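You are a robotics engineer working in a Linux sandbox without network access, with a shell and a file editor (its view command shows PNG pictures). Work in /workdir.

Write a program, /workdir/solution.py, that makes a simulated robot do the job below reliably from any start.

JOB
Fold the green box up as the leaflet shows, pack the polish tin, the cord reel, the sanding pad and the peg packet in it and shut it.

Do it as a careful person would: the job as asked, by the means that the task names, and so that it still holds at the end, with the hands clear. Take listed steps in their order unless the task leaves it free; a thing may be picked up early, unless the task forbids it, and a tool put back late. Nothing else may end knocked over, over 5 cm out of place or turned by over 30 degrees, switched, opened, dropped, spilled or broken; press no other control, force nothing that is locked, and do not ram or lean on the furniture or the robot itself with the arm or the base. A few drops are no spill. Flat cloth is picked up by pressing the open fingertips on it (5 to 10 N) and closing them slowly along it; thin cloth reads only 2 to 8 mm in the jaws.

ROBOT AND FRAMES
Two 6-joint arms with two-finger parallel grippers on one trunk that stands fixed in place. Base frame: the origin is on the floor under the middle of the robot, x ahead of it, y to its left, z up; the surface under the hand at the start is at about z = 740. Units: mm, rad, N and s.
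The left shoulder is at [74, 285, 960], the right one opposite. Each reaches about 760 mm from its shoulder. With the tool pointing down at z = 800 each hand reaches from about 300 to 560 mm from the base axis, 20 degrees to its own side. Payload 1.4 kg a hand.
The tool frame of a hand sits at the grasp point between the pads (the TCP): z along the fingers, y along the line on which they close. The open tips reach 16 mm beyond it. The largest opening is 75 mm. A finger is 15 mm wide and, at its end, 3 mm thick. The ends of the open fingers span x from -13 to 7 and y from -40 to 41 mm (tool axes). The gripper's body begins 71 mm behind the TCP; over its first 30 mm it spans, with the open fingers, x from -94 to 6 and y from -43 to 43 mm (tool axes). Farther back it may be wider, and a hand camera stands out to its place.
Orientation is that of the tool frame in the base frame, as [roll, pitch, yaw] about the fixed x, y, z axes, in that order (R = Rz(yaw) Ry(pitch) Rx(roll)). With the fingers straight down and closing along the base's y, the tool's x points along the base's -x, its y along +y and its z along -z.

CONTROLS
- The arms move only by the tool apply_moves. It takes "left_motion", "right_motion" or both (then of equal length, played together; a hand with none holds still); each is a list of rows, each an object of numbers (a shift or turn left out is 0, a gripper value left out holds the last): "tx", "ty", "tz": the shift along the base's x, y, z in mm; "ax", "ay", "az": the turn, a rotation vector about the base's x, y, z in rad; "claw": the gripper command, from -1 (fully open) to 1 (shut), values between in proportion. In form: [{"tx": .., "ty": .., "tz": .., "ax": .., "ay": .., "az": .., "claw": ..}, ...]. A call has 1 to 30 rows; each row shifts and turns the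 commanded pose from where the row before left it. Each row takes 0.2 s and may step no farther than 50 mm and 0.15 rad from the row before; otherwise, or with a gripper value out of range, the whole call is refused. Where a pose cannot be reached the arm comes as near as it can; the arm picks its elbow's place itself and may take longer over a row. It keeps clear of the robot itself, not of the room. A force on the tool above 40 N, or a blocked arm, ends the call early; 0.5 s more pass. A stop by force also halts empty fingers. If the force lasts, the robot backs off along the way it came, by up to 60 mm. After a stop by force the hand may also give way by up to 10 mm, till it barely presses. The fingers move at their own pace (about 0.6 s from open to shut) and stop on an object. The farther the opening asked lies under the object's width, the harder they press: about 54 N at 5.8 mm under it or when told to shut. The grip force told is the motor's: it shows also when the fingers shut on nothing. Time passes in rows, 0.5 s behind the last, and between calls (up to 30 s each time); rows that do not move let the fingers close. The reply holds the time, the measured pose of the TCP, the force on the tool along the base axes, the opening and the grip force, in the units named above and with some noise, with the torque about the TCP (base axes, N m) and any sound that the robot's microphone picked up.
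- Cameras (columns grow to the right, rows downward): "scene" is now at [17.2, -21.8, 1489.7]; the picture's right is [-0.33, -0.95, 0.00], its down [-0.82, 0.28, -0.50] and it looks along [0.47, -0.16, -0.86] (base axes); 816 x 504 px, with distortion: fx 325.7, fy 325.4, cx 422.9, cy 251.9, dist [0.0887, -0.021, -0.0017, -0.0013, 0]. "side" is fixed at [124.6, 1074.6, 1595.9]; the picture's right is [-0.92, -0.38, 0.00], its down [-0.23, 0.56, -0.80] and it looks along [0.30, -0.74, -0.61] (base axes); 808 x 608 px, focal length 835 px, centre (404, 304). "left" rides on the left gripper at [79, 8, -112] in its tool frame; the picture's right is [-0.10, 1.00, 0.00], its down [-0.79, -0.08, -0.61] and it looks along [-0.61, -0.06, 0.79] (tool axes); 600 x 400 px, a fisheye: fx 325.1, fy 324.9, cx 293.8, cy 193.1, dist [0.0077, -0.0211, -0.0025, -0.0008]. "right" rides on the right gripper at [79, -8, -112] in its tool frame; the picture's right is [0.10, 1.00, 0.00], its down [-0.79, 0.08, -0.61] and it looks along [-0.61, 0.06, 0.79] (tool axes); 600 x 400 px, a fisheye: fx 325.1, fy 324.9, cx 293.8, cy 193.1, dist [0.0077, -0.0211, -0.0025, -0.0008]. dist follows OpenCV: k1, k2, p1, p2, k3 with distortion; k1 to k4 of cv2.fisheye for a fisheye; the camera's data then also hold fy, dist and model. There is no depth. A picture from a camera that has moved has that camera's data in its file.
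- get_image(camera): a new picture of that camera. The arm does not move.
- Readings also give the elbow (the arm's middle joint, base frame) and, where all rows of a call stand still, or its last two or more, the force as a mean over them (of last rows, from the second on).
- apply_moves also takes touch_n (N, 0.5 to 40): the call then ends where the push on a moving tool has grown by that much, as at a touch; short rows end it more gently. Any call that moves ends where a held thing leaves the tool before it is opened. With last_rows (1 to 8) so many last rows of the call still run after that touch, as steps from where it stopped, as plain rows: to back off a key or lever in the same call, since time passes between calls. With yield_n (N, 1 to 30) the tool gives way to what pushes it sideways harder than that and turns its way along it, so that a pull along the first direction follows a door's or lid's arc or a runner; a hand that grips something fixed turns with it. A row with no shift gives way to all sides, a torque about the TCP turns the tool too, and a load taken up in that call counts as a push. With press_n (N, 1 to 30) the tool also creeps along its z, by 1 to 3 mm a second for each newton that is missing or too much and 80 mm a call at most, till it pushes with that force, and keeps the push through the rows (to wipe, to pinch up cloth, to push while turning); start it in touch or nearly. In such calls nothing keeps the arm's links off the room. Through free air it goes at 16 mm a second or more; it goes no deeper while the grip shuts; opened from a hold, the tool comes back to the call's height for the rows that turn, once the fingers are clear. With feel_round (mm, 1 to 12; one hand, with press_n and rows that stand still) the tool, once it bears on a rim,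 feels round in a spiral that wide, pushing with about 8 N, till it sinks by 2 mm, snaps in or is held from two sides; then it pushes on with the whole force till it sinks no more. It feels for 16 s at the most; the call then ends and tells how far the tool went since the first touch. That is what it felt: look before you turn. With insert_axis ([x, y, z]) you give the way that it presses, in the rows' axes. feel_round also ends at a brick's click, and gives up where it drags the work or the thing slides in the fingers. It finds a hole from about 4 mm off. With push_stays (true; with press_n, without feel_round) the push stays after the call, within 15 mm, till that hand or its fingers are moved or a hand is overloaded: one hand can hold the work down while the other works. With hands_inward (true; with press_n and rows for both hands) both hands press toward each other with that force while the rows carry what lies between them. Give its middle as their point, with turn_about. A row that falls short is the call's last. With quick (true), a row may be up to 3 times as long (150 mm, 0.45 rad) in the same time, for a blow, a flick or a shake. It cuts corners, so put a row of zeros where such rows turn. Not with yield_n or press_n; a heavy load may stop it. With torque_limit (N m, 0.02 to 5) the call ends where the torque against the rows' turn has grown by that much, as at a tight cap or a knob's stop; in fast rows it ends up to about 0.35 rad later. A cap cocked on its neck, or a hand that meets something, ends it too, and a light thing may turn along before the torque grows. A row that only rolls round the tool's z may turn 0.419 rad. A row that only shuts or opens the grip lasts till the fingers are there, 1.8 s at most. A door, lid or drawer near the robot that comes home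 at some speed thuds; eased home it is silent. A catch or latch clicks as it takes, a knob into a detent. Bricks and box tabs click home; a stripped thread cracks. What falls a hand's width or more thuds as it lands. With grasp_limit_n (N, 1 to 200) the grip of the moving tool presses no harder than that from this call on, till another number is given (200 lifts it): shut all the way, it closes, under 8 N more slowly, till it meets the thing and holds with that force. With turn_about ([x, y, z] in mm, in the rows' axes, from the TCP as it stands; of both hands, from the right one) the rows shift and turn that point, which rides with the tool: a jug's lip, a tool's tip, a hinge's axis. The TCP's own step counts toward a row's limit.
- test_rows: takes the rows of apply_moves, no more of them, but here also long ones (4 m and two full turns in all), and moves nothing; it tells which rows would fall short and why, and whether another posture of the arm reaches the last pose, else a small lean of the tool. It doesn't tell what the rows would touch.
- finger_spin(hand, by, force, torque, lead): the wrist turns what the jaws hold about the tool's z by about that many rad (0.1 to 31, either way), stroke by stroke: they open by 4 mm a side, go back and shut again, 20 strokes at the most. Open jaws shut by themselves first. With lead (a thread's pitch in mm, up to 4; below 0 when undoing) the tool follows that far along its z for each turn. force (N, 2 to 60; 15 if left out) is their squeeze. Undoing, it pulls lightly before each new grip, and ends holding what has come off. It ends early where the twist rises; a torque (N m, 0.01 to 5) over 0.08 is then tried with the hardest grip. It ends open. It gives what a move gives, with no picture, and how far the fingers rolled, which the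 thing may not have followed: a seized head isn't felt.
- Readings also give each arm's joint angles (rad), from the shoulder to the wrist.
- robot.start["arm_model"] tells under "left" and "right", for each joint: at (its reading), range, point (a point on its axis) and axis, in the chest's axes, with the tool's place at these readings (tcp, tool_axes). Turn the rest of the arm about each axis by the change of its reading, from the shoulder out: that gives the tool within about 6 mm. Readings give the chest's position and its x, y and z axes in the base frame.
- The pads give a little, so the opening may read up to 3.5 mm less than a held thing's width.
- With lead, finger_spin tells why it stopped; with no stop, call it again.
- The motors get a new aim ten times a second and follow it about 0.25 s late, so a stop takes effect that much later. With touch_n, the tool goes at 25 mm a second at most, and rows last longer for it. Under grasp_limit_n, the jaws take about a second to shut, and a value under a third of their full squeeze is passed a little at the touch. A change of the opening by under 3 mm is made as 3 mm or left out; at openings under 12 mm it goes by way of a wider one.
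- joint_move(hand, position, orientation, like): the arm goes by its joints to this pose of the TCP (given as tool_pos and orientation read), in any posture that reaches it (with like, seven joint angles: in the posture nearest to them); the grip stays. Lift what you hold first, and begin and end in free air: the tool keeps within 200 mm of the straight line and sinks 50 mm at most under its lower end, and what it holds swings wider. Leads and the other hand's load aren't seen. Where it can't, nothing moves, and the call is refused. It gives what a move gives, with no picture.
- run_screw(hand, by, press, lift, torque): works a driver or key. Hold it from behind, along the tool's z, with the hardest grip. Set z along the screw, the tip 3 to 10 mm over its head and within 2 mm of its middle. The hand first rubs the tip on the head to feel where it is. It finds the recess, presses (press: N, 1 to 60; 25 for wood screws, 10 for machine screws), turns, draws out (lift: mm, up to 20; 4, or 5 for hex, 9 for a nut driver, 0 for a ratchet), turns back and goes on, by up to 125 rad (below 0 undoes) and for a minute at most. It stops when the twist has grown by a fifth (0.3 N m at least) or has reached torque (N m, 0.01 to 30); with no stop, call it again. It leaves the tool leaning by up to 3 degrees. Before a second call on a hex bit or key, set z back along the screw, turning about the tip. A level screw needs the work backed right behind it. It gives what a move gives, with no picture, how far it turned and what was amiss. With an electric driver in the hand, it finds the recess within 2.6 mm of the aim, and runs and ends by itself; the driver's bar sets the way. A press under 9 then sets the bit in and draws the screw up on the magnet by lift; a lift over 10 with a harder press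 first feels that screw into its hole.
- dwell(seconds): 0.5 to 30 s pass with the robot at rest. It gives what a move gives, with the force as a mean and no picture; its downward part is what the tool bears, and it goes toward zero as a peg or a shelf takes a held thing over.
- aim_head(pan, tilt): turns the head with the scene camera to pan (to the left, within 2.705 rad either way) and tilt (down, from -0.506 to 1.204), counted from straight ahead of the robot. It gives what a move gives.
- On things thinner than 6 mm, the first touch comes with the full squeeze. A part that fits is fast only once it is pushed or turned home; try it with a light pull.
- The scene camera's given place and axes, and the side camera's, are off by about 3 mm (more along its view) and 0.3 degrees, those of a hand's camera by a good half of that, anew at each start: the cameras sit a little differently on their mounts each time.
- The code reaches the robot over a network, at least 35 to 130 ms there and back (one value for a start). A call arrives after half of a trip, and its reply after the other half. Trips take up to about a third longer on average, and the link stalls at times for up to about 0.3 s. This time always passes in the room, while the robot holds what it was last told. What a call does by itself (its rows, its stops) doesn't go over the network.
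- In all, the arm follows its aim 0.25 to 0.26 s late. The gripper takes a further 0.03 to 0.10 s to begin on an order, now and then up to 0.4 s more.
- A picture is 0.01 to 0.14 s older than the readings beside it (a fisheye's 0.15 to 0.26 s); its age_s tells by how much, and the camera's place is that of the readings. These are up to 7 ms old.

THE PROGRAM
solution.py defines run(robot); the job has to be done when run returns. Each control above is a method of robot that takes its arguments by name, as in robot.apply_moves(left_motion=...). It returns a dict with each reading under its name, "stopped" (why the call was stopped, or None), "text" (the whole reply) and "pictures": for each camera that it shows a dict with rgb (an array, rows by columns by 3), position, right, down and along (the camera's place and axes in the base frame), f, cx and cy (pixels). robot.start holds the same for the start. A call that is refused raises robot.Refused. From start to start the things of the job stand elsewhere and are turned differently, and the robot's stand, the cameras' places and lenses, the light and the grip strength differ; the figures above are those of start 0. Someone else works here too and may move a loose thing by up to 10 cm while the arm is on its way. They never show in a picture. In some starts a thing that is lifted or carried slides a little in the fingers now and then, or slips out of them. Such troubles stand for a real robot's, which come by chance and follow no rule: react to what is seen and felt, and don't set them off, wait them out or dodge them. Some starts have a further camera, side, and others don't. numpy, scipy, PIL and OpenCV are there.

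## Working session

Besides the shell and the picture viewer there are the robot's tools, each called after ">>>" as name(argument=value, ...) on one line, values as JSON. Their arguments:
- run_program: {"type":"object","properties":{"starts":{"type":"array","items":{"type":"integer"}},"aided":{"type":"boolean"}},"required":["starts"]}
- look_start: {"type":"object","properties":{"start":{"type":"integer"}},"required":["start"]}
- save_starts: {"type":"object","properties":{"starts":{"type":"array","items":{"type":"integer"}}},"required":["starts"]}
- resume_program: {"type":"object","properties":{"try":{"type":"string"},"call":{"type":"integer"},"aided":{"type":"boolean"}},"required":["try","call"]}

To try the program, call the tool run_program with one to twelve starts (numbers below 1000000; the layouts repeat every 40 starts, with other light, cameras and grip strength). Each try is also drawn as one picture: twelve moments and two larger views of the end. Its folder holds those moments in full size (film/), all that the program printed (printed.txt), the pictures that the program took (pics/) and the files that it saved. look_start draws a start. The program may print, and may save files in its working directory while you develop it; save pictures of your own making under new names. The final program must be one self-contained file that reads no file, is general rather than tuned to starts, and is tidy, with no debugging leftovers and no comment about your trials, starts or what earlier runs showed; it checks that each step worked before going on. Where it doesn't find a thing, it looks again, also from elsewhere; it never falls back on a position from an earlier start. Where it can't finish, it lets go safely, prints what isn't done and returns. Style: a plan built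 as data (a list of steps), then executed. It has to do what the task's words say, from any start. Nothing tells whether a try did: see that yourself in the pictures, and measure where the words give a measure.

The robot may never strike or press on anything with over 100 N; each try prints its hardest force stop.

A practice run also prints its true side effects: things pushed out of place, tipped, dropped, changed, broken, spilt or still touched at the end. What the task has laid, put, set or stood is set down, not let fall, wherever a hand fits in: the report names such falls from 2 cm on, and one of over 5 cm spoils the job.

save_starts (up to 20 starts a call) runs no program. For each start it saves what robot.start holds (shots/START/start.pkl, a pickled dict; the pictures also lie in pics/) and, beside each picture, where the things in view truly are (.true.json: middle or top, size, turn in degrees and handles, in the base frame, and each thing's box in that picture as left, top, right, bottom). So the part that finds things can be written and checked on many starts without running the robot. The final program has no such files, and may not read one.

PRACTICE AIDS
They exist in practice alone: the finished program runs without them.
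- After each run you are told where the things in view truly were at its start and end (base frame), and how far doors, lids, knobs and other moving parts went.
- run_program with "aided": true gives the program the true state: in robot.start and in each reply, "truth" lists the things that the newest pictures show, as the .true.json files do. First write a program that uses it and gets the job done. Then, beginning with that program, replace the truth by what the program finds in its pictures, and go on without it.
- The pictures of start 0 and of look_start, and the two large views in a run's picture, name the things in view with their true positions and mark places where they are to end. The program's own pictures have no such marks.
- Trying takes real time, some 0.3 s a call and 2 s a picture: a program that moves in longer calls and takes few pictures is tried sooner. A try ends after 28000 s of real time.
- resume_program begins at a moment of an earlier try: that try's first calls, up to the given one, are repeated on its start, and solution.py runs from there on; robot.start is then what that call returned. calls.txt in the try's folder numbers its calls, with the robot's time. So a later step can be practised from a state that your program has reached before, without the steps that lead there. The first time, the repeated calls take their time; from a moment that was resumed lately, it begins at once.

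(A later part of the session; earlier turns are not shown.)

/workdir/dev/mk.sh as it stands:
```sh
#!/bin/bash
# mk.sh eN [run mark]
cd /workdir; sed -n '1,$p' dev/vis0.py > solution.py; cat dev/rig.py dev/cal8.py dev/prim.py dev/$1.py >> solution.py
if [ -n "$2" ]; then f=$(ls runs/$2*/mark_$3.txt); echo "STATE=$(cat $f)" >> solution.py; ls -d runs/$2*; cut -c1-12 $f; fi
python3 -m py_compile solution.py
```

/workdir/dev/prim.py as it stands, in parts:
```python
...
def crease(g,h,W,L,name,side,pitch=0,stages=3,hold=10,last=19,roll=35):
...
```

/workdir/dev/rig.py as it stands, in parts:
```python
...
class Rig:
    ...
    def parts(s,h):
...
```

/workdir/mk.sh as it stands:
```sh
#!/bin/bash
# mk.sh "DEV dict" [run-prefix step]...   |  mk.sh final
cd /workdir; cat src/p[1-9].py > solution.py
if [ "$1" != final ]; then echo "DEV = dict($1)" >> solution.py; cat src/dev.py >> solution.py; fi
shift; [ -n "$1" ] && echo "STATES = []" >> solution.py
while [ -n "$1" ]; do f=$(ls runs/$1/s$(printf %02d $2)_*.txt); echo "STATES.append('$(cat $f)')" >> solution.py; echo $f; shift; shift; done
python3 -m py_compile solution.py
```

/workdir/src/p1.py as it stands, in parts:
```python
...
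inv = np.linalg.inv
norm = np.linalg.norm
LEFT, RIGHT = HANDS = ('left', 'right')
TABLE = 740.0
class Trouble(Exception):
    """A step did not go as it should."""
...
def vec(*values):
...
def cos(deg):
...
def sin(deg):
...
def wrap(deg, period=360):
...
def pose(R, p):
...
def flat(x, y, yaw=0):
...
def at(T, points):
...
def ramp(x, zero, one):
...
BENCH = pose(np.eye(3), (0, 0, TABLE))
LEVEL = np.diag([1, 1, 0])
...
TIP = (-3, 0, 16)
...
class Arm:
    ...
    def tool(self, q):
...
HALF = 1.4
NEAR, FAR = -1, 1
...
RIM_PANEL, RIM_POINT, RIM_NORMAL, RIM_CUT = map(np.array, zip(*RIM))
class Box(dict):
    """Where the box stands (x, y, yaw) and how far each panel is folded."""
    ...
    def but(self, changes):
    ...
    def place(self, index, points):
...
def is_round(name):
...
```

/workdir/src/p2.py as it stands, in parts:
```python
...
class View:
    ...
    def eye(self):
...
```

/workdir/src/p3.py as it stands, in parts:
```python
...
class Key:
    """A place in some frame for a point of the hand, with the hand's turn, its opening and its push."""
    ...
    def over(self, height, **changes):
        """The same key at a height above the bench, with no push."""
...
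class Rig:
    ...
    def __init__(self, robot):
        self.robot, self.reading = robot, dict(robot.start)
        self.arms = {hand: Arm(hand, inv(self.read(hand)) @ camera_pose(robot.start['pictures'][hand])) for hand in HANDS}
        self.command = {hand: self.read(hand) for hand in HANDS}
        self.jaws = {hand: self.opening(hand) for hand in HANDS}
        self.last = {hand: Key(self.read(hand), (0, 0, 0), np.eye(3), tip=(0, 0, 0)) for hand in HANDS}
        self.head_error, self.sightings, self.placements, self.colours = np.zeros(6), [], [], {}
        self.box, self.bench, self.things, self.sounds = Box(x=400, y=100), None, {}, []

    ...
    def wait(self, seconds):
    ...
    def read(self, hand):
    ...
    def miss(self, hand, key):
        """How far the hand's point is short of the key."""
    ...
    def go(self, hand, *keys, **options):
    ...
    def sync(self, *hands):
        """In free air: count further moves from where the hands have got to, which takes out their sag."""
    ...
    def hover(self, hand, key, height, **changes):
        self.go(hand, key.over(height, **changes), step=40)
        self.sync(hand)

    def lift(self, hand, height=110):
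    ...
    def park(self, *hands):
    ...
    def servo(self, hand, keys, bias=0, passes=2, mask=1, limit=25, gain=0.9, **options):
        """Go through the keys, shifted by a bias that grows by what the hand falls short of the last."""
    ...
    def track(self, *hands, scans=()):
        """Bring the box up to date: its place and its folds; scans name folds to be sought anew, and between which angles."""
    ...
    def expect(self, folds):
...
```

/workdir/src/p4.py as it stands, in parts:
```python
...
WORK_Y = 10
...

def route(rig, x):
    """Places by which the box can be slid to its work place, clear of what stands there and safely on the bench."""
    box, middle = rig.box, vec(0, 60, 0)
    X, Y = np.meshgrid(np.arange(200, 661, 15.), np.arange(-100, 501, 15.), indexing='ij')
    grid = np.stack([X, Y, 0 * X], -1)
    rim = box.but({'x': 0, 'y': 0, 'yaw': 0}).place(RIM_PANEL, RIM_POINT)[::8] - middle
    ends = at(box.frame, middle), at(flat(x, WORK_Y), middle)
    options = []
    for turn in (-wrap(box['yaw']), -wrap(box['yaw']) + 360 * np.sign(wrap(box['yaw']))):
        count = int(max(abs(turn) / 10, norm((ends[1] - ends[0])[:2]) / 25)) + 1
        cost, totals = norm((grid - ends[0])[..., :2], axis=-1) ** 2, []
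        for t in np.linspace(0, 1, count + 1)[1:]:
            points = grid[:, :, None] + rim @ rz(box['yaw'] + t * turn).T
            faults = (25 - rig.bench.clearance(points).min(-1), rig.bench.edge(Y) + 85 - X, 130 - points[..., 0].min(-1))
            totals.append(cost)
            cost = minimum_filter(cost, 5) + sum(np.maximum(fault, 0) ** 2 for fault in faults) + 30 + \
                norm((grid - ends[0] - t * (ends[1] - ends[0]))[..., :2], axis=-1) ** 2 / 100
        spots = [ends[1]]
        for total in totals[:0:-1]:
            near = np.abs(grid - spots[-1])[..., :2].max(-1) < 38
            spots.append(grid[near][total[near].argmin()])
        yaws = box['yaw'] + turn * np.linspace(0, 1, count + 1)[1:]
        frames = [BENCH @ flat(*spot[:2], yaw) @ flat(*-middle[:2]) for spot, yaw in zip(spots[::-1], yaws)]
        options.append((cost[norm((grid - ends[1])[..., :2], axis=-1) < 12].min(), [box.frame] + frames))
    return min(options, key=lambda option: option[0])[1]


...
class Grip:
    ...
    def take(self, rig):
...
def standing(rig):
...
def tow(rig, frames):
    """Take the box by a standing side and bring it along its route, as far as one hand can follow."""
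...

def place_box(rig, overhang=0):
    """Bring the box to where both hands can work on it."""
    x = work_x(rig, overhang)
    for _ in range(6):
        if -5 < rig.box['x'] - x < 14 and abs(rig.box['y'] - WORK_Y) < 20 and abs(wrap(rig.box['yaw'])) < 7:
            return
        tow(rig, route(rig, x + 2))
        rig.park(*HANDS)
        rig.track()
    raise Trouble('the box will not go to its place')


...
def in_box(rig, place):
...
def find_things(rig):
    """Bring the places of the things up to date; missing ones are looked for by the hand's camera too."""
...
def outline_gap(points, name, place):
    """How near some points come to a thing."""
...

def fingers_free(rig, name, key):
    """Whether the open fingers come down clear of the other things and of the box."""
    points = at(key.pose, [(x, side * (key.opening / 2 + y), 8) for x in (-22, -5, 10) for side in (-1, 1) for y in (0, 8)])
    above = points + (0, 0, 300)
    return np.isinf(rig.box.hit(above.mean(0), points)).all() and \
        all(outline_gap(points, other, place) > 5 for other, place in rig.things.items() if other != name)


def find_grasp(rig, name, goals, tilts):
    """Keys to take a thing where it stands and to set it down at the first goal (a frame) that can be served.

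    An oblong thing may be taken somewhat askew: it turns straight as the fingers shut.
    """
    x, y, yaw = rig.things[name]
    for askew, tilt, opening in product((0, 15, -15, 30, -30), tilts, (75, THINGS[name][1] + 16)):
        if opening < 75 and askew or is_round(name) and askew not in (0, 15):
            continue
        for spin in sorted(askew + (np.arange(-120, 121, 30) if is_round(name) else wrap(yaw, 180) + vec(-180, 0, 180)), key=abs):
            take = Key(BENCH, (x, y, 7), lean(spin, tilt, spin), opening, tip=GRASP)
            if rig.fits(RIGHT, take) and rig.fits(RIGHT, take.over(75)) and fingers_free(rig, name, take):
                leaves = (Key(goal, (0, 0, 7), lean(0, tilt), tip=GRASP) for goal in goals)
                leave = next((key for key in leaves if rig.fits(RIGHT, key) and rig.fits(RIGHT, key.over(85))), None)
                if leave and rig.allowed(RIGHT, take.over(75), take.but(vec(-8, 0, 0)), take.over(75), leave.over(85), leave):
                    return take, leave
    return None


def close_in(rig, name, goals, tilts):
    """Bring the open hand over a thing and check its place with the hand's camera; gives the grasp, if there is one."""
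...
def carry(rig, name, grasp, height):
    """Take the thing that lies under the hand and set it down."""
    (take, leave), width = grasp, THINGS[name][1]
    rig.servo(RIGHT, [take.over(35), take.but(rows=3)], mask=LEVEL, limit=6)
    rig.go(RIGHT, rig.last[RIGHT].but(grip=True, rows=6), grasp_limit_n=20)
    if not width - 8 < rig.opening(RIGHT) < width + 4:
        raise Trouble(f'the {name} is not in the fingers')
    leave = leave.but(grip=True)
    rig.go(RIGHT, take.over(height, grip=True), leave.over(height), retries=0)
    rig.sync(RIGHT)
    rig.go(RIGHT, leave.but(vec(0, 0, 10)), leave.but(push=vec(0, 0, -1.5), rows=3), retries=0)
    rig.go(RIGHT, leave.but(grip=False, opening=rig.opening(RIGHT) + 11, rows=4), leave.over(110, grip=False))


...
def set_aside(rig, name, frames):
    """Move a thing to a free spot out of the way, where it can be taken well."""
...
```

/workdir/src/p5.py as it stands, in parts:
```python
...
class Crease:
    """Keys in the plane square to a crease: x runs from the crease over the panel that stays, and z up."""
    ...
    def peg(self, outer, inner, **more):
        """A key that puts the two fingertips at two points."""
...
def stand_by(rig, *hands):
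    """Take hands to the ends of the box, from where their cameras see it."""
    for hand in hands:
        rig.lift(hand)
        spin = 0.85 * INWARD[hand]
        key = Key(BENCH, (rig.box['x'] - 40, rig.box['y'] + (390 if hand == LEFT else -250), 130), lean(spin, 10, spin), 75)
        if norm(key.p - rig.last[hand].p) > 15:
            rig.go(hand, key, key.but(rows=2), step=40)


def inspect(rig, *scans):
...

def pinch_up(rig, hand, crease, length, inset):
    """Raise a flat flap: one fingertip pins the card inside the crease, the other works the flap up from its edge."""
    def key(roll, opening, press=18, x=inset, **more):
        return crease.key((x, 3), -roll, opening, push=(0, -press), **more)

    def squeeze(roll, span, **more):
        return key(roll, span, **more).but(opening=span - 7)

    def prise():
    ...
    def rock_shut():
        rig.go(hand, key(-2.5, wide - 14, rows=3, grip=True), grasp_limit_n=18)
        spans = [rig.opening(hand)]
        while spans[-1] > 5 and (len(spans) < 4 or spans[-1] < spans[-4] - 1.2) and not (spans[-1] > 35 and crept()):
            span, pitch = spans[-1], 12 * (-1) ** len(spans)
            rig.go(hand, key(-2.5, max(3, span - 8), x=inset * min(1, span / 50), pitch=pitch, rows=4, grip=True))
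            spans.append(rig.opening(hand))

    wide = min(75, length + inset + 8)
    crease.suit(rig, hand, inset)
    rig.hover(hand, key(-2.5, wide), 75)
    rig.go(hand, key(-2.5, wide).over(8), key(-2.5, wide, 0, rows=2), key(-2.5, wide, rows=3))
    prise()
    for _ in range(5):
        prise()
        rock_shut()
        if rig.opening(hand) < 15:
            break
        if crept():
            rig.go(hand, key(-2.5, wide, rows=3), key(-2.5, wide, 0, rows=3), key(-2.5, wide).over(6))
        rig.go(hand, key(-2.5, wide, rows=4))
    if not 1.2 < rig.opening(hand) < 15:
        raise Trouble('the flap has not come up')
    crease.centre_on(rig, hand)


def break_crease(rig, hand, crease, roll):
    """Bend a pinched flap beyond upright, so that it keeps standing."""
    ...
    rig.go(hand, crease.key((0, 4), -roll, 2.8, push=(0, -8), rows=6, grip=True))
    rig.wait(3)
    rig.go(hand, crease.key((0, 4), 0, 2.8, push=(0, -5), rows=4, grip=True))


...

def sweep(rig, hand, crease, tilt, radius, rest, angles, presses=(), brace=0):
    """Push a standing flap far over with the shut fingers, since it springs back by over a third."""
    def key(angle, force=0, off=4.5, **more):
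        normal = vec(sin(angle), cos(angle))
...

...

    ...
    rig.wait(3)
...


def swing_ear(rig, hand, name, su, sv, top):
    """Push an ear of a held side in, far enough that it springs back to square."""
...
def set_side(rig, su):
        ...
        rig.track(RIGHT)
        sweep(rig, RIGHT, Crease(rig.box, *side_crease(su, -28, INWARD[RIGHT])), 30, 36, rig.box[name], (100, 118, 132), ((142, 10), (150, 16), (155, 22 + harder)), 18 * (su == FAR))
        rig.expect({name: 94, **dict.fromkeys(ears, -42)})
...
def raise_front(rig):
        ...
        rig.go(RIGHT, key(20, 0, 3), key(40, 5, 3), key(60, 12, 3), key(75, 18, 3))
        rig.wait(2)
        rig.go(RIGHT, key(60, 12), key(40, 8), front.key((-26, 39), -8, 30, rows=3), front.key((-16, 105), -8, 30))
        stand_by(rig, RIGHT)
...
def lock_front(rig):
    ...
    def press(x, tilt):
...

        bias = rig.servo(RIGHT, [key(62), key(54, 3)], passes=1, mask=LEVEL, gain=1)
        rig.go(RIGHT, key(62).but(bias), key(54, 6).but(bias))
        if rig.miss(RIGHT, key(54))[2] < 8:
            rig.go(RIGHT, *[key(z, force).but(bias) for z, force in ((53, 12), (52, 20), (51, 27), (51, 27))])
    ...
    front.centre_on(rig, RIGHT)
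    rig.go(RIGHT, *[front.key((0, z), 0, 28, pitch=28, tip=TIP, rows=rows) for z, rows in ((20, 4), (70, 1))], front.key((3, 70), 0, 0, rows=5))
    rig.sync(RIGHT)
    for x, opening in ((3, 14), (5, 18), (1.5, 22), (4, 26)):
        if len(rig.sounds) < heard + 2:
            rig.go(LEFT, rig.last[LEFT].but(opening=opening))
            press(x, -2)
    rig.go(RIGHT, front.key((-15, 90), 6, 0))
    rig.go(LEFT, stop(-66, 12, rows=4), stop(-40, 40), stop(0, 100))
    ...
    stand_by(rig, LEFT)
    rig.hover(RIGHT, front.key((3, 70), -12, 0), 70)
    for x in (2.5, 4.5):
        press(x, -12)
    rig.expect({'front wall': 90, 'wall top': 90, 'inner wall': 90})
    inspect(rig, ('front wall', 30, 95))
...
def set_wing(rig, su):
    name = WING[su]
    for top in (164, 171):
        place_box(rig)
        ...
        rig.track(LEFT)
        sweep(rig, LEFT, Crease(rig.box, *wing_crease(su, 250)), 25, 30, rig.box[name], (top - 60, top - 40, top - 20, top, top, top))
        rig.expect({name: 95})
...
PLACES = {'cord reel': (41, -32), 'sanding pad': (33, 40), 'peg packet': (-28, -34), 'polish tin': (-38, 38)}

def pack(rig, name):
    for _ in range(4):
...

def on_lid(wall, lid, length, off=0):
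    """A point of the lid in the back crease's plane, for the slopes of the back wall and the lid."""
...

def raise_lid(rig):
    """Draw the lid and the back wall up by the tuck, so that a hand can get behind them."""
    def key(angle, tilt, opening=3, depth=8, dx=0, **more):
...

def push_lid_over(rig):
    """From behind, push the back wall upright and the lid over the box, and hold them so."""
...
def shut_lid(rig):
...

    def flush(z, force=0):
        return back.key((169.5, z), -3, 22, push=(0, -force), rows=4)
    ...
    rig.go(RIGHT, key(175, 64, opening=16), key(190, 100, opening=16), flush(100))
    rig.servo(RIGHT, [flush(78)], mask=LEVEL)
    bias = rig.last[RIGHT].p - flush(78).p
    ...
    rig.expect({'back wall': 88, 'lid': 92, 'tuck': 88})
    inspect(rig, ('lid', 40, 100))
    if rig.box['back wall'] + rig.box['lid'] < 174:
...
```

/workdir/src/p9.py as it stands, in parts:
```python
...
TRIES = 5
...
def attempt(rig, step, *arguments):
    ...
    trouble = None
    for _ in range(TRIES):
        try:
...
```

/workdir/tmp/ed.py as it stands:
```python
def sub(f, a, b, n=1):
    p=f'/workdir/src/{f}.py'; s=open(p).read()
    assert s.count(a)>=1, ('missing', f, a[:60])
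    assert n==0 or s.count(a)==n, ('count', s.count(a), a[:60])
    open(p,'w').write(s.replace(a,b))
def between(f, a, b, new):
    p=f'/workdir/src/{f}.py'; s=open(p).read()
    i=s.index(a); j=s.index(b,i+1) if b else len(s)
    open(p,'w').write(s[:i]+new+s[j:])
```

```bash
cd /workdir; cat > tmp/e.py <<'E'
exec(open('tmp/ed.py').read())
sub('p3',"""        self.go(hand, key.over(height, **changes), step=40)
        self.sync(hand)
""","""        \"\"\"Bring the empty hand over a key, with the fingers set for it.\"\"\"
        self.go(hand, key.over(height, **changes), step=40, grasp_limit_n=200)
        if abs(self.opening(hand) - self.jaws[hand]) > 6:
            self.wait(1)
        self.sync(hand)
""")
sub('p3',"self.box, self.bench, self.things, self.sounds = Box(x=400, y=100), None, {}, []","self.box, self.bench, self.things, self.sounds, self.retry = Box(x=400, y=100), None, {}, [], 0")
sub('p9',"    for _ in range(TRIES):","    for rig.retry in range(TRIES):")
# route / place_box with y
sub('p4',"def route(rig, x):","def route(rig, x, y=WORK_Y):")
sub('p4',"at(flat(x, WORK_Y), middle)","at(flat(x, y), middle)")
sub('p4',"def place_box(rig, overhang=0):","def place_box(rig, overhang=0, y=WORK_Y):")
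sub('p4',"abs(rig.box['y'] - WORK_Y) < 20","abs(rig.box['y'] - y) < 20")
sub('p4',"tow(rig, route(rig, x + 2))","tow(rig, route(rig, x + 2, y))")
sub('p5',"""    for _ in range(5):
        if len(standing(rig)) >= count:
            return
        if standing(rig):
            place_box(rig, 0 if NEAR in standing(rig) else 157)
""","""    for y in WORK_Y + vec(0, 70, 130, 180, 180):
        if len(standing(rig)) >= count:
            return
        if standing(rig):
            place_box(rig, 0 if NEAR in standing(rig) else 157, y)
""")
sub('p5',"(390 if hand == LEFT else -250)","(390 if hand == LEFT else -310)")
# fingers
between('p4',"def fingers_free","def find_grasp",'''def fingers_free(rig, name, key):
    """Whether the open fingers come down clear of the other things and of the box's standing parts."""
    points = at(key.pose, [(x, side * (key.opening / 2 + y), 8) for x in (-22, -5, 10) for side in (-1, 1) for y in (0, 8)])
    rim = rig.box.place(RIM_PANEL, RIM_POINT)
    return (norm(points[:, None, :2] - rim[rim[:, 2] > TABLE + 10, :2], axis=-1) > 6).all() and \\
        all(outline_gap(points, other, place) > 5 for other, place in rig.things.items() if other != name)


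''')
sub('p4',"take = Key(BENCH, (x, y, 7), lean","take = Key(BENCH, (x, y, 7 + 2 * HALF * in_box(rig, (x, y))), lean")
sub('p4',"rig.servo(RIGHT, [take.over(35), take.but(rows=3)], mask=LEVEL, limit=6)","rig.servo(RIGHT, [take.over(35), take.but(rows=3)], mask=LEVEL, limit=6, grasp_limit_n=20)")
sub('p4',"rig.go(RIGHT, rig.last[RIGHT].but(grip=True, rows=6), grasp_limit_n=20)","rig.go(RIGHT, rig.last[RIGHT].but(grip=True, rows=6))")
between('p5',"def pack(rig","def on_lid",'''def misplaced(rig, name):
    """Whether a thing lies so far off its place that it would hinder its neighbours or the lid's wings."""
    x, y, yaw = rig.things[name]
    u, v = at(inv(rig.box.frame), (x, y, TABLE))[:2] - PLACES[name]
    return abs(u) > 7 or abs(v) > 11 or not is_round(name) and abs(wrap(yaw - rig.box['yaw'], 180)) > 14


def pack(rig, name):
    """Set a thing down in its place in the box; take it anew if it has come to lie there in any other way."""
    carried = 0
    for _ in range(6):
        rig.park(*HANDS)
        rig.track()
        find_things(rig)
        if name not in rig.things:
            raise Trouble(f'the {name} is not found')
        if carried and not misplaced(rig, name):
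            return
        grasp = close_in(rig, name, [rig.box.frame @ pose(np.eye(3), (*PLACES[name], 2 * HALF))], (20, 26, 15))
        if carried and not misplaced(rig, name) or in_box(rig, rig.things[name]) and (carried > 1 or not grasp):
            return
        if grasp:
            carry(rig, name, grasp, 72)
            carried += 1
        else:
            set_aside(rig, name, [rig.box.frame])
    raise Trouble(f'the {name} cannot be taken')


''')
# pinch dip
s=open('src/p5.py').read()
a,b=s.index('def pinch_up'),s.index('def break_crease')
s=s[:a]+s[a:b].replace('-2.5','dip').replace("    wide = min(75, length + inset + 8)\n","    wide, dip = min(75, length + inset + 8), (-2.5, -5)[rig.retry % 2]\n")+s[b:]
open('src/p5.py','w').write(s)
between('p5',"def sweep(","def swing_ear",'''def sweep(rig, hand, crease, tilt, radius, rest, top, presses=(), brace=0):
    """Push a standing flap far over with the shut fingers, since it springs back by over a third."""
    def key(angle, force=0, off=4.5, **more):
        normal = vec(sin(angle), cos(angle))
        point = vec(-radius * cos(angle), HALF + radius * sin(angle)) - off * normal
        return crease.key((point[0], max(point[1], 7)), brace * ramp(angle, 70, 130), 0, push=force * normal, pitch=tilt, **more)

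    def spring(angle):
        return max(0, 220 * np.radians(angle - max(60, 0.58 * angle)) / radius)

    def reached():
        x, _, z = at(inv(crease.frame) @ rig.tool(hand), TIP)
        return np.degrees(np.arctan2(z - HALF, -x) + 4.5 / np.hypot(x, z))

    rest = min(rest, 66)
    start = crease.key((-(radius + 10) * cos(rest) - 18, (radius + 10) * sin(rest) - 9), 0, 0, pitch=tilt)
    rig.hover(hand, start, 95)
    rig.go(hand, start)
    angle, bias = 90, rig.servo(hand, [key(90, 3)], mask=crease.plane, gain=1, step=8)
    for _ in range(7):
        keys = [key(a, spring(a)) for a in np.linspace(angle, min(reached() + 24, top), 5)[1:]]
        angle, bias = min(reached() + 24, top), rig.servo(hand, keys, bias, passes=1, mask=crease.plane, gain=1, step=8)
        if reached() > top - 9:
            break
    for angle, force in presses:
        pressing = key(angle, force, rows=4).but(bias * (1, 1, 0))
        with suppress(Stopped):
            rig.go(hand, pressing, pressing, step=8, retries=0)
    rig.wait(3)
    rig.go(hand, *[key(a, 0.4 * spring(a)) for a in np.linspace(angle - 8, 58, 6)], key(58).over(95), step=12)


''')
sub('p5',"30, 36, rig.box[name], (100, 118, 132), ((142, 10), (150, 16), (155, 22 + harder)), 18 * (su == FAR))","30, 36, rig.box[name], 132,\n              ((142, 10), (150, 16), (155, 22 + harder)), 18 * (su == FAR))")
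sub('p5',"rig.box[name], (top - 60, top - 40, top - 20, top, top, top))","rig.box[name], top)")
sub('p5',"for top in (164, 171):","for top in (168, 174):")
# lock
sub('p5',"""        bias = rig.servo(RIGHT, [key(62), key(54, 3)], passes=1, mask=LEVEL, gain=1)
        rig.go(RIGHT, key(62).but(bias), key(54, 6).but(bias))
""","""        bias = rig.servo(RIGHT, [key(62)], passes=1, mask=LEVEL, gain=1)
        rig.go(RIGHT, key(60, rows=2).but(bias), key(54, 6).but(bias))
""")
sub('p5',"""for z, rows in ((20, 4), (70, 1))], front.key((3, 70), 0, 0, rows=5))
    rig.sync(RIGHT)
    for x, opening in ((3, 14), (5, 18), (1.5, 22), (4, 26)):
        if len(rig.sounds) < heard + 2:
            rig.go(LEFT, rig.last[LEFT].but(opening=opening))
            press(x, -2)
""","""for z, rows in ((20, 4), (70, 1))], grasp_limit_n=200)
    front.spin -= 55
    rig.hover(RIGHT, front.key((2, 72), 4, 0), 72)
    for x, opening in ((2, 14), (3, 18), (1, 22), (2, 26)):
        if len(rig.sounds) < heard + 2:
            rig.go(LEFT, rig.last[LEFT].but(opening=opening))
            press(x, 4)
""")
sub('p5',"""    rig.hover(RIGHT, front.key((3, 70), -12, 0), 70)
    for x in (2.5, 4.5):
        press(x, -12)
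""","""    rig.hover(RIGHT, front.key((3, 70), -8, 0), 70)
    press(3, -8)
""")
between('p5',"def push_lid_over","    def flush(",'''def lid_peg(back, slope):
    """One fingertip keeps the back wall upright while the other bears on the lid."""
    return back.peg((-4, 32), on_lid(90, slope, 55, 1.5), push=(2.5 * sin(slope), 2.5 * cos(slope)), rows=3)


def push_lid_over(rig):
    """From behind, push the back wall upright and the lid over the box, and hold them so."""
    def key(wall, lid, length, tilt, opening, force, **more):
        return back.key(on_lid(wall, lid, length, 3), tilt, opening, push=(force * sin(lid), force * cos(lid)), **more)

    back = Crease(rig.box, 0, 86.5, -90, 0)
    rig.go(LEFT, *[back.key(point, tilt, 0, pitch=25) for point, tilt in (((-230, 250), 20), ((-270, 120), 58), ((-250, 55), 58))], step=30)
    rig.sync(LEFT)
    rig.go(LEFT, back.key((-170, 55), 58, 0))
    slopes = ((38, 40), (45, 50), (61, 65), (68, 75), (78, 85), (85, 95))
    rig.go(LEFT, *[key(wall, lid, 145, 58, 0, 0.5) for wall, lid in slopes], step=15)
    rig.go(LEFT, key(88, 95, 90, 55, 0, 1), key(90, 95, 55, 55, 0, 1.5), key(90, 95, 55, 55, 60, 1.5, rows=5), step=15)
    rig.go(LEFT, *[key(90, lid, 55, 55, 60, 2.5, rows=3) for lid in (110, 125)], *[lid_peg(back, slope) for slope in (140, 148, 155)], step=8)
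    rig.expect({'back wall': 91, 'lid': 65})
    return back


def tuck_in(rig, held):
    """Bring the lid to where its tuck hangs just over the front wall, then press the tuck back and down behind that."""
    def key(x, z, push=(0, 0), opening=30, rows=3):
        return back.key((x, z), -58, opening, push=push, rows=rows)

    slope, back = 155, held
    rig.go(RIGHT, back.key((190, 25), -50, 0), key(225, 70, rows=1))
    for _ in range(7):
        rig.go(RIGHT, key(215, 135, rows=1))
        rig.track(RIGHT, scans=[('lid', 40, 95), ('tuck', 20, 100)])
        back, excess = Crease(rig.box, 0, 86.5, -90, 0), rig.box['back wall'] + rig.box['lid'] - 155
        if abs(excess) > 4:
            slope -= np.clip(excess, -8, 8)
            rig.go(LEFT, lid_peg(held, slope))
            continue
        edge = on_lid(90, 155 + excess, 163)
        rig.go(RIGHT, key(*edge + (39, 5)))
        rig.sync(RIGHT)
        rig.go(RIGHT, key(*edge + (22, -16)), key(*edge + (16, -24), (-2, -1)), key(157, edge[1] - 34, (-5, -1)), key(159, 70, (-5, -1)), step=8)
        if rig.miss(RIGHT, rig.last[RIGHT])[2] > -9:
            rig.go(RIGHT, key(160.5, 56, (-5, -1)), key(160, 56, (-3, -3), 23, 4), key(161, 56, (-2, -4), 16, 4), step=8)
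            return rig.go(RIGHT, key(175, 64, opening=16), key(190, 100, opening=16))
        rig.go(RIGHT, key(175, 100))
    raise Trouble('the tuck will not go in')


def shut_lid(rig):
''')
between('p5',"    raise_lid(rig)\n    push_lid_over","    rig.servo(RIGHT, [flush(78)]",'''    if rig.box['back wall'] < 12:
        raise_lid(rig)
    tuck_in(rig, push_lid_over(rig))
    back = Crease(rig.box, 0, 86.5, -90, 0)
    rig.go(RIGHT, flush(100))
''')
sub('p5',"    rig.wait(3)\n    rig.go(RIGHT, flush(53)","    rig.wait(2)\n    rig.go(RIGHT, flush(53)")
sub('p5',"inspect(rig, ('lid', 40, 100))","inspect(rig, ('back wall', 30, 92), ('lid', 30, 100))")
E
python3 tmp/e.py; sed -n '/^def shut_lid/,$p' src/p5.py; cat tmp/fake.py | head -40
```

```text
def shut_lid(rig):
    def flush(z, force=0):
        return back.key((169.5, z), -3, 22, push=(0, -force), rows=4)

    back = Crease(rig.box, 0, 86.5, -90, 0)
    rig.hover(RIGHT, back.key((200, 25), -50, 0), 80)
    rig.go(RIGHT, back.key((190, 25), -50, 0), back.key((176, 25), -50, 0, rows=3))
    if rig.box['back wall'] < 12:
        raise_lid(rig)
    tuck_in(rig, push_lid_over(rig))
    back = Crease(rig.box, 0, 86.5, -90, 0)
    rig.go(RIGHT, flush(100))
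    rig.servo(RIGHT, [flush(78)], mask=LEVEL)
    bias = rig.last[RIGHT].p - flush(78).p
    rig.go(RIGHT, *[flush(z, force).but(bias) for z, force in ((62, 2), (53, 6), (51, 12))], step=8)
    rig.wait(2)
    rig.go(RIGHT, flush(53).but(bias), flush(120))
    hold = rig.last[LEFT].but(push=np.zeros(3), rows=1)
    rig.go(LEFT, *[hold.but(back.frame[:3, :3] @ step) for step in ((-20, 0, 20), (-50, 0, 70))])
    rig.expect({'back wall': 88, 'lid': 92, 'tuck': 88})
    inspect(rig, ('back wall', 30, 92), ('lid', 30, 100))
    if rig.box['back wall'] + rig.box['lid'] < 174:
        raise Trouble('the lid is not shut')
"""Kinematic dry run: a fake robot that follows its commands; reports joint room per step."""
import sys,pickle,numpy as np
src=''.join(open(f'src/p{i}.py').read() for i in (1,2,3,4,5,9)); exec(src)
st=pickle.load(open('shots/0/start.pkl','rb'))
class Fake:
    Refused=ValueError; start=st
class B:
    def edge(s,y): return EDGE+0*y
    def clearance(s,p): return np.full(np.asarray(p).shape[:-1],500.)
def trial(x,y,yaw):
    rig=Rig(Fake()); rig.bench=B(); rig.box=Box(x=x,y=y,yaw=yaw); worst={}; cur=[None]; t=[0]
    def call(control,**k):
        for h in HANDS:
            T=rig.command[h]; rig.reading[h+'_tool_pos']=T[:3,3]; rig.reading[h+'_orientation']=Rotation.from_matrix(T[:3,:3]).as_euler('xyz')
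            if h+'_motion' in k and control=='apply_moves': rig.reading[h+'_opening']=rig.last[h].opening if rig.last[h].grip and rig.last[h].opening else rig.jaws[h]
        if control=='apply_moves': t[0]+=.2*len([v for n,v in k.items() if 'motion' in n][0])+.6
        if 'stop' in str(cur[0]) or 'lock' in str(cur[0]): rig.sounds+=['c']*2
        return dict(text='',stopped=None)
    rig.call=call; rig.allowed=lambda *a:True; rig.track=lambda *a,**k:None; rig.miss=lambda h,k:np.zeros(3)
    aim=rig.aim
    def aim2(h,key):
        q=rig.arms[h].joints(key.pose); T,p,a=forward(h,q); q=q+np.cross(a,at(T,key.tip)-p)@key.push/1000/STIFFNESS
        m=np.degrees(np.minimum(q-LOW,HIGH-q)); k=(cur[0],h[0])
        if m.min()<worst.get(k,(99,))[0]: worst[k]=(m.min(),m.argmin(),at(inv(rig.box.frame),key.p).round())
        return aim(h,key)
    rig.aim=aim2; globals()['place_box']=lambda *a:None
    for title,step,*a in PLAN[3:]:
        if step in (pack,calibrate) or "tow" in title: continue
        cur[0]=title
        try: step(rig,*a)
        except Trouble as e: print('  trouble',title,e)
    print((x,y,yaw),'time',round(t[0]))
    for k,w in worst.items():
        if w[0]<3: print('    ',k,round(w[0],1),'joint',w[1],w[2])
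EDGE=190
for a in ((363,-10,4),(363,30,-4),(399,30,4),(399,-10,-4),(421,10,0),(447,10,0)): trial(*a)
```

```bash
cd /workdir; cat > tmp/e.py <<'E'
exec(open('tmp/ed.py').read())
sub('p4',"mask=LEVEL, limit=6, grasp_limit_n=20)","mask=LEVEL, limit=6)")
sub('p4',"rig.go(RIGHT, rig.last[RIGHT].but(grip=True, rows=6))","rig.go(RIGHT, rig.last[RIGHT].but(grip=True, rows=6), grasp_limit_n=20)")
sub('p5',"""        keys = [key(a, spring(a)) for a in np.linspace(angle, min(reached() + 24, top), 5)[1:]]
        angle, bias = min(reached() + 24, top), rig.servo(hand, keys, bias, passes=1, mask=crease.plane, gain=1, step=8)
""","""        *angles, angle = np.linspace(angle, min(reached() + 24, top), 5)[1:]
        bias = rig.servo(hand, [key(a, spring(a)) for a in (*angles, angle)], bias, passes=1, mask=crease.plane, gain=1, step=8)
""")
E
python3 tmp/e.py; sed -i 's/for a in ((363,-10,4).*/for a in ((363,-10,4),(399,30,4)): trial(*a)/' tmp/fake.py; python3 tmp/fake.py 2>&1 | tail -22 | cut -c1-130
```

```text
(363, -10, 4) time 642
     ('raise one side', 'l') -41.6 joint 5 [-66. -40. 100.]
     ('raise the other side', 'l') -41.3 joint 5 [ 87. -40.   4.]
(399, 30, 4) time 648
     ('raise one side', 'l') -35.6 joint 5 [-66. -40. 100.]
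     ('raise the other side', 'l') -32.9 joint 5 [ 86. -40.   4.]
     ('set the far side upright', 'r') -4.1 joint 2 [ 67. -28.  32.]
```

```bash
cd /workdir; ./mk.sh "save=1,tries=3,peek=('raise one side','raise the front','lock'),trace=('tow','nudge_blank','draw_nearer','set_aside','carry','sweep','pinch_up')"
```

```text
(no output)
```

>>> run_program(starts=[5,68,42,43,47,56,65,66,67,59,75,50], aided=true)

```text
start 5: the program ran to its end; ended at 324 s after 284 calls; force stops 0; side effects: kit box right side is still touched; picture: runs/082_start5/film.png
truly, at the start (base frame, mm): green box middle [301.0, 270.0, 741.0], turned -10.0 degrees; polish tin middle [435.0, -77.0, 750.0], turned 142.0 degrees; green box inside top [301.0, 272.0, 743.0], turned -10.0 degrees; cord reel middle [338.0, -93.0, 751.0], turned -70.0 degrees; sanding pad middle [286.0, 9.0, 750.0], turned -18.0 degrees; peg packet middle [385.0, -195.0, 750.0], turned 112.0 degrees; green box front wall middle [282.0, 161.0, 741.0], turned to -0.0 degrees (shut 90.0, open 0.0); green box right side middle [410.0, 251.0, 741.0], turned to 0.0 degrees (shut 90.0, open 0.0); green box wall top middle [278.0, 134.0, 741.0], turned to -0.0 degrees (shut 90.0, open 0.0); green box right front ear middle [391.0, 141.0, 741.0], turned to -0.0 degrees (shut 90.0, open 0.0); green box inner wall middle [273.0, 107.0, 741.0], turned to 0.0 degrees (shut 90.0, open 0.0); green box left side middle [192.0, 289.0, 741.0], turned to 0.0 degrees (shut 90.0, open 0.0); green box back wall middle [320.0, 379.0, 741.0], turned to -0.0 degrees (shut 90.0, open 0.0); green box left front ear middle [173.0, 178.0, 741.0], turned to -0.0 degrees (shut 90.0, open 0.0); green box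 right back ear middle [428.0, 360.0, 741.0], turned to 0.0 degrees (shut 90.0, open 0.0); green box left back ear middle [211.0, 397.0, 741.0], turned to 0.0 degrees (shut 90.0, open 0.0)
truly, at the end (base frame, mm): green box middle [287.0, 281.0, 743.0], turned -13.0 degrees; polish tin middle [549.0, -409.0, 750.0], turned 142.0 degrees; green box inside top [288.0, 283.0, 744.0], turned -13.0 degrees; cord reel middle [507.0, -333.0, 751.0], turned -70.0 degrees; sanding pad middle [565.0, -277.0, 750.0], turned 1.0 degrees; peg packet middle [429.0, -272.0, 750.0], turned 179.0 degrees; green box right side middle [395.0, 256.0, 741.0], turned to 0.7 degrees (shut 90.0, open 0.0); green box right back ear middle [420.0, 364.0, 742.0], turned to 0.7 degrees (shut 90.0, open 0.0); green box right front ear middle [369.0, 147.0, 742.0], turned to 0.3 degrees (shut 90.0, open 0.0); green box back wall middle [312.0, 389.0, 743.0], turned to 0.1 degrees (shut 90.0, open 0.0); green box front wall middle [262.0, 174.0, 743.0], turned to 0.2 degrees (shut 90.0, open 0.0); green box wall top middle [256.0, 147.0, 743.0], turned to -0.0 degrees (shut 90.0, open 0.0); green box inner wall middle [250.0, 121.0, 743.0], turned to -0.0 degrees (shut 90.0, open 0.0); green box right lid wing middle [435.0, 472.0, 742.0], turned to 0.5 degrees (shut 90.0, open 0.0); green work shorts middle [402.0, -514.0, 768.0], its own corners (two of the hem, then the upper outer ends) [[459.0, -460.0, 741.0], [440.0, -609.0, 741.0], [394.0, -549.0, 764.0], [337.0, -376.0, 742.0]], the middle of its top edge [405.0, -435.0, 766.0], 22% lying open; green box left side middle [180.0, 307.0, 744.0], turned to 0.1 degrees (shut 90.0, open 0.0)
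truly, parts that move: green box front wall turns from 90 (shut) to 0 (open) degrees: -0 at the start, -0 to 0.3 on the way, 0.2 at the end; green box right side turns from 90 (shut) to 0 (open) degrees: 0 at the start, 0 to 8.6 on the way, 0.7 at the end; green box wall top turns from 90 (shut) to 0 (open) degrees: -0 at the start, -0 to -0 on the way, -0 at the end; green box right front ear turns from 90 (shut) to 0 (open) degrees: -0 at the start, -0 to 0.4 on the way, 0.3 at the end; green box inner wall turns from 90 (shut) to 0 (open) degrees: 0 at the start, 0 to 0 on the way, -0 at the end; green box left side turns from 90 (shut) to 0 (open) degrees: 0 at the start, 0 to 0.1 on the way, 0.1 at the end; green box back wall turns from 90 (shut) to 0 (open) degrees: -0 at the start, -0 to 0.2 on the way, 0.1 at the end; green box left front ear turns from 90 (shut) to 0 (open) degrees: -0 at the start, -0 to -0 on the way, -0 at the end

start 68: the program ran to its end; ended at 372 s after 277 calls; force stops 0; side effects: none; picture: runs/082_start68/film.png
truly, at the start (base frame, mm): green box middle [491.0, 174.0, 741.0], turned 3.0 degrees; polish tin middle [475.0, -63.0, 750.0], turned -75.0 degrees; green box inside top [491.0, 175.0, 743.0], turned 3.0 degrees; cord reel middle [475.0, -148.0, 751.0], turned 164.0 degrees; sanding pad middle [600.0, -210.0, 750.0], turned 0.0 degrees; peg packet middle [692.0, -67.0, 750.0], turned 105.0 degrees; green box left front ear middle [387.0, 56.0, 741.0], turned to -0.0 degrees (shut 90.0, open 0.0); green box left side middle [381.0, 168.0, 741.0], turned to 0.0 degrees (shut 90.0, open 0.0); green box left back ear middle [375.0, 278.0, 741.0], turned to 0.0 degrees (shut 90.0, open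 0.0); green box front wall middle [497.0, 63.0, 741.0], turned to -0.0 degrees (shut 90.0, open 0.0); green box wall top middle [498.0, 36.0, 741.0], turned to -0.0 degrees (shut 90.0, open 0.0); green box inner wall middle [500.0, 9.0, 741.0], turned to 0.0 degrees (shut 90.0, open 0.0); green box back wall middle [485.0, 284.0, 741.0], turned to -0.0 degrees (shut 90.0, open 0.0); green box left lid wing middle [379.0, 387.0, 741.0], turned to 0.0 degrees (shut 90.0, open 0.0); green work shorts middle [602.0, -614.0, 768.0], its own corners (two of the hem, then the upper outer ends) [[659.0, -559.0, 741.0], [640.0, -709.0, 741.0], [594.0, -648.0, 764.0], [537.0, -476.0, 742.0]], the middle of its top edge [606.0, -535.0, 766.0], 22% lying open; green box right front ear middle [608.0, 67.0, 741.0], turned to -0.0 degrees (shut 90.0, open 0.0)
truly, at the end (base frame, mm): green box middle [518.0, 173.0, 742.0], turned 3.0 degrees; polish tin middle [441.0, -360.0, 750.0], turned -75.0 degrees; green box inside top [518.0, 174.0, 743.0], turned 3.0 degrees; cord reel middle [440.0, -273.0, 751.0], turned 165.0 degrees; sanding pad middle [525.0, -272.0, 750.0], turned 0.0 degrees; peg packet middle [426.0, -448.0, 750.0], turned 0.0 degrees; green box left lid wing middle [405.0, 386.0, 742.0], turned to 0.0 degrees (shut 90.0, open 0.0); green box left back ear middle [402.0, 276.0, 742.0], turned to 0.1 degrees (shut 90.0, open 0.0); green box lid middle [506.0, 389.0, 741.0], turned to 0.0 degrees (shut 90.0, open 0.0); green box lid flap middle [500.0, 489.0, 742.0], turned to 0.0 degrees (shut 90.0, open 0.0); green box back wall middle [512.0, 283.0, 741.0], turned to -0.0 degrees (shut 90.0, open 0.0); green box left side middle [408.0, 166.0, 742.0], turned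 to 0.1 degrees (shut 90.0, open 0.0); green box right lid wing middle [606.0, 398.0, 742.0], turned to 0.0 degrees (shut 90.0, open 0.0); green work shorts middle [602.0, -614.0, 768.0], its own corners (two of the hem, then the upper outer ends) [[659.0, -559.0, 741.0], [640.0, -709.0, 741.0], [594.0, -648.0, 764.0], [537.0, -476.0, 742.0]], the middle of its top edge [606.0, -535.0, 766.0], 22% lying open; green box right back ear middle [622.0, 289.0, 742.0], turned to 0.2 degrees (shut 90.0, open 0.0); green box left front ear middle [414.0, 54.0, 742.0], turned to 0.0 degrees (shut 90.0, open 0.0)
truly, parts that move: green box left front ear turns from 90 (shut) to 0 (open) degrees: -0 at the start, -0 to -0 on the way, 0 at the end; green box left side turns from 90 (shut) to 0 (open) degrees: 0 at the start, 0 to 0.1 on the way, 0.1 at the end; green box left back ear turns from 90 (shut) to 0 (open) degrees: 0 at the start, 0 to 0.1 on the way, 0.1 at the end; green box front wall turns from 90 (shut) to 0 (open) degrees: -0 at the start, -0 to 0.2 on the way, 0.2 at the end; green box wall top turns from 90 (shut) to 0 (open) degrees: -0 at the start, -0 to -0 on the way, -0 at the end; green box inner wall turns from 90 (shut) to 0 (open) degrees: 0 at the start, 0 to 0 on the way, 0 at the end; green box back wall turns from 90 (shut) to 0 (open) degrees: -0 at the start, -0 to 0.1 on the way, -0 at the end; green box left lid wing turns from 90 (shut) to 0 (open) degrees: 0 at the start, 0 to 0 on the way, 0 at the end

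start 42: the program ran to its end; ended at 1175 s after 745 calls; force stops 0; side effects: none; picture: runs/082_start42/film.png
truly, at the start (base frame, mm): green box middle [372.0, 109.0, 741.0], turned 8.0 degrees; polish tin middle [258.0, -118.0, 750.0], turned 171.0 degrees; green box inside top [372.0, 111.0, 743.0], turned 8.0 degrees; cord reel middle [398.0, -295.0, 751.0], turned 98.0 degrees; sanding pad middle [585.0, -111.0, 750.0], turned -108.0 degrees; peg packet middle [335.0, -171.0, 750.0], turned 76.0 degrees; green box left side middle [263.0, 93.0, 741.0], turned to 0.0 degrees (shut 90.0, open 0.0); green box left back ear middle [247.0, 203.0, 741.0], turned to 0.0 degrees (shut 90.0, open 0.0); green box back wall middle [357.0, 219.0, 741.0], turned to -0.0 degrees (shut 90.0, open 0.0); green box inner wall middle [395.0, -54.0, 741.0], turned to 0.0 degrees (shut 90.0, open 0.0); green box front wall middle [388.0, -1.0, 741.0], turned to -0.0 degrees (shut 90.0, open 0.0); green box left front ear middle [279.0, -18.0, 741.0], turned to -0.0 degrees (shut 90.0, open 0.0); green box wall top middle [392.0, -28.0, 741.0], turned to -0.0 degrees (shut 90.0, open 0.0); green box right side middle [482.0, 125.0, 741.0], turned to 0.0 degrees (shut 90.0, open 0.0); green box right back ear middle [466.0, 234.0, 741.0], turned to 0.0 degrees (shut 90.0, open 0.0); green box lid middle [342.0, 323.0, 741.0], turned to 0.0 degrees (shut 90.0, open 0.0)
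truly, at the end (base frame, mm): green box middle [370.0, -1.0, 741.0], turned 0.0 degrees; polish tin middle [327.0, 31.0, 753.0], turned -128.0 degrees; green box inside top [370.0, 1.0, 743.0], turned 0.0 degrees; cord reel middle [408.0, -39.0, 754.0], turned 98.0 degrees; sanding pad middle [394.0, 31.0, 753.0], turned 180.0 degrees; peg packet middle [338.0, -42.0, 753.0], turned -2.0 degrees; green box left back ear middle [311.0, 83.0, 765.0], turned to 89.4 degrees (shut 90.0, open 0.0); green work shorts middle [452.0, -714.0, 768.0], its own corners (two of the hem, then the upper outer ends) [[509.0, -660.0, 741.0], [490.0, -809.0, 741.0], [444.0, -749.0, 764.0], [387.0, -576.0, 742.0]], the middle of its top edge [455.0, -635.0, 766.0], 22% lying open; green box back wall middle [370.0, 87.0, 766.0], turned to 87.4 degrees (shut 90.0, open 0.0); green box left front ear middle [313.0, -84.0, 765.0], turned to 89.6 degrees (shut 90.0, open 0.0); green box wall top middle [370.0, -84.0, 789.0], turned to 91.7 degrees (shut 90.0, open 0.0); green box front wall middle [370.0, -88.0, 766.0], turned to 89.4 degrees (shut 90.0, open 0.0); green box inner wall middle [370.0, -80.0, 766.0], turned to 87.4 degrees (shut 90.0, open 0.0); green box lid flap middle [370.0, -76.0, 770.0], turned to 87.1 degrees (shut 90.0, open 0.0); green box right back ear middle [429.0, 83.0, 765.0], turned to 89.6 degrees (shut 90.0, open 0.0); green box right front ear middle [426.0, -84.0, 765.0], turned to 89.6 degrees (shut 90.0, open 0.0)
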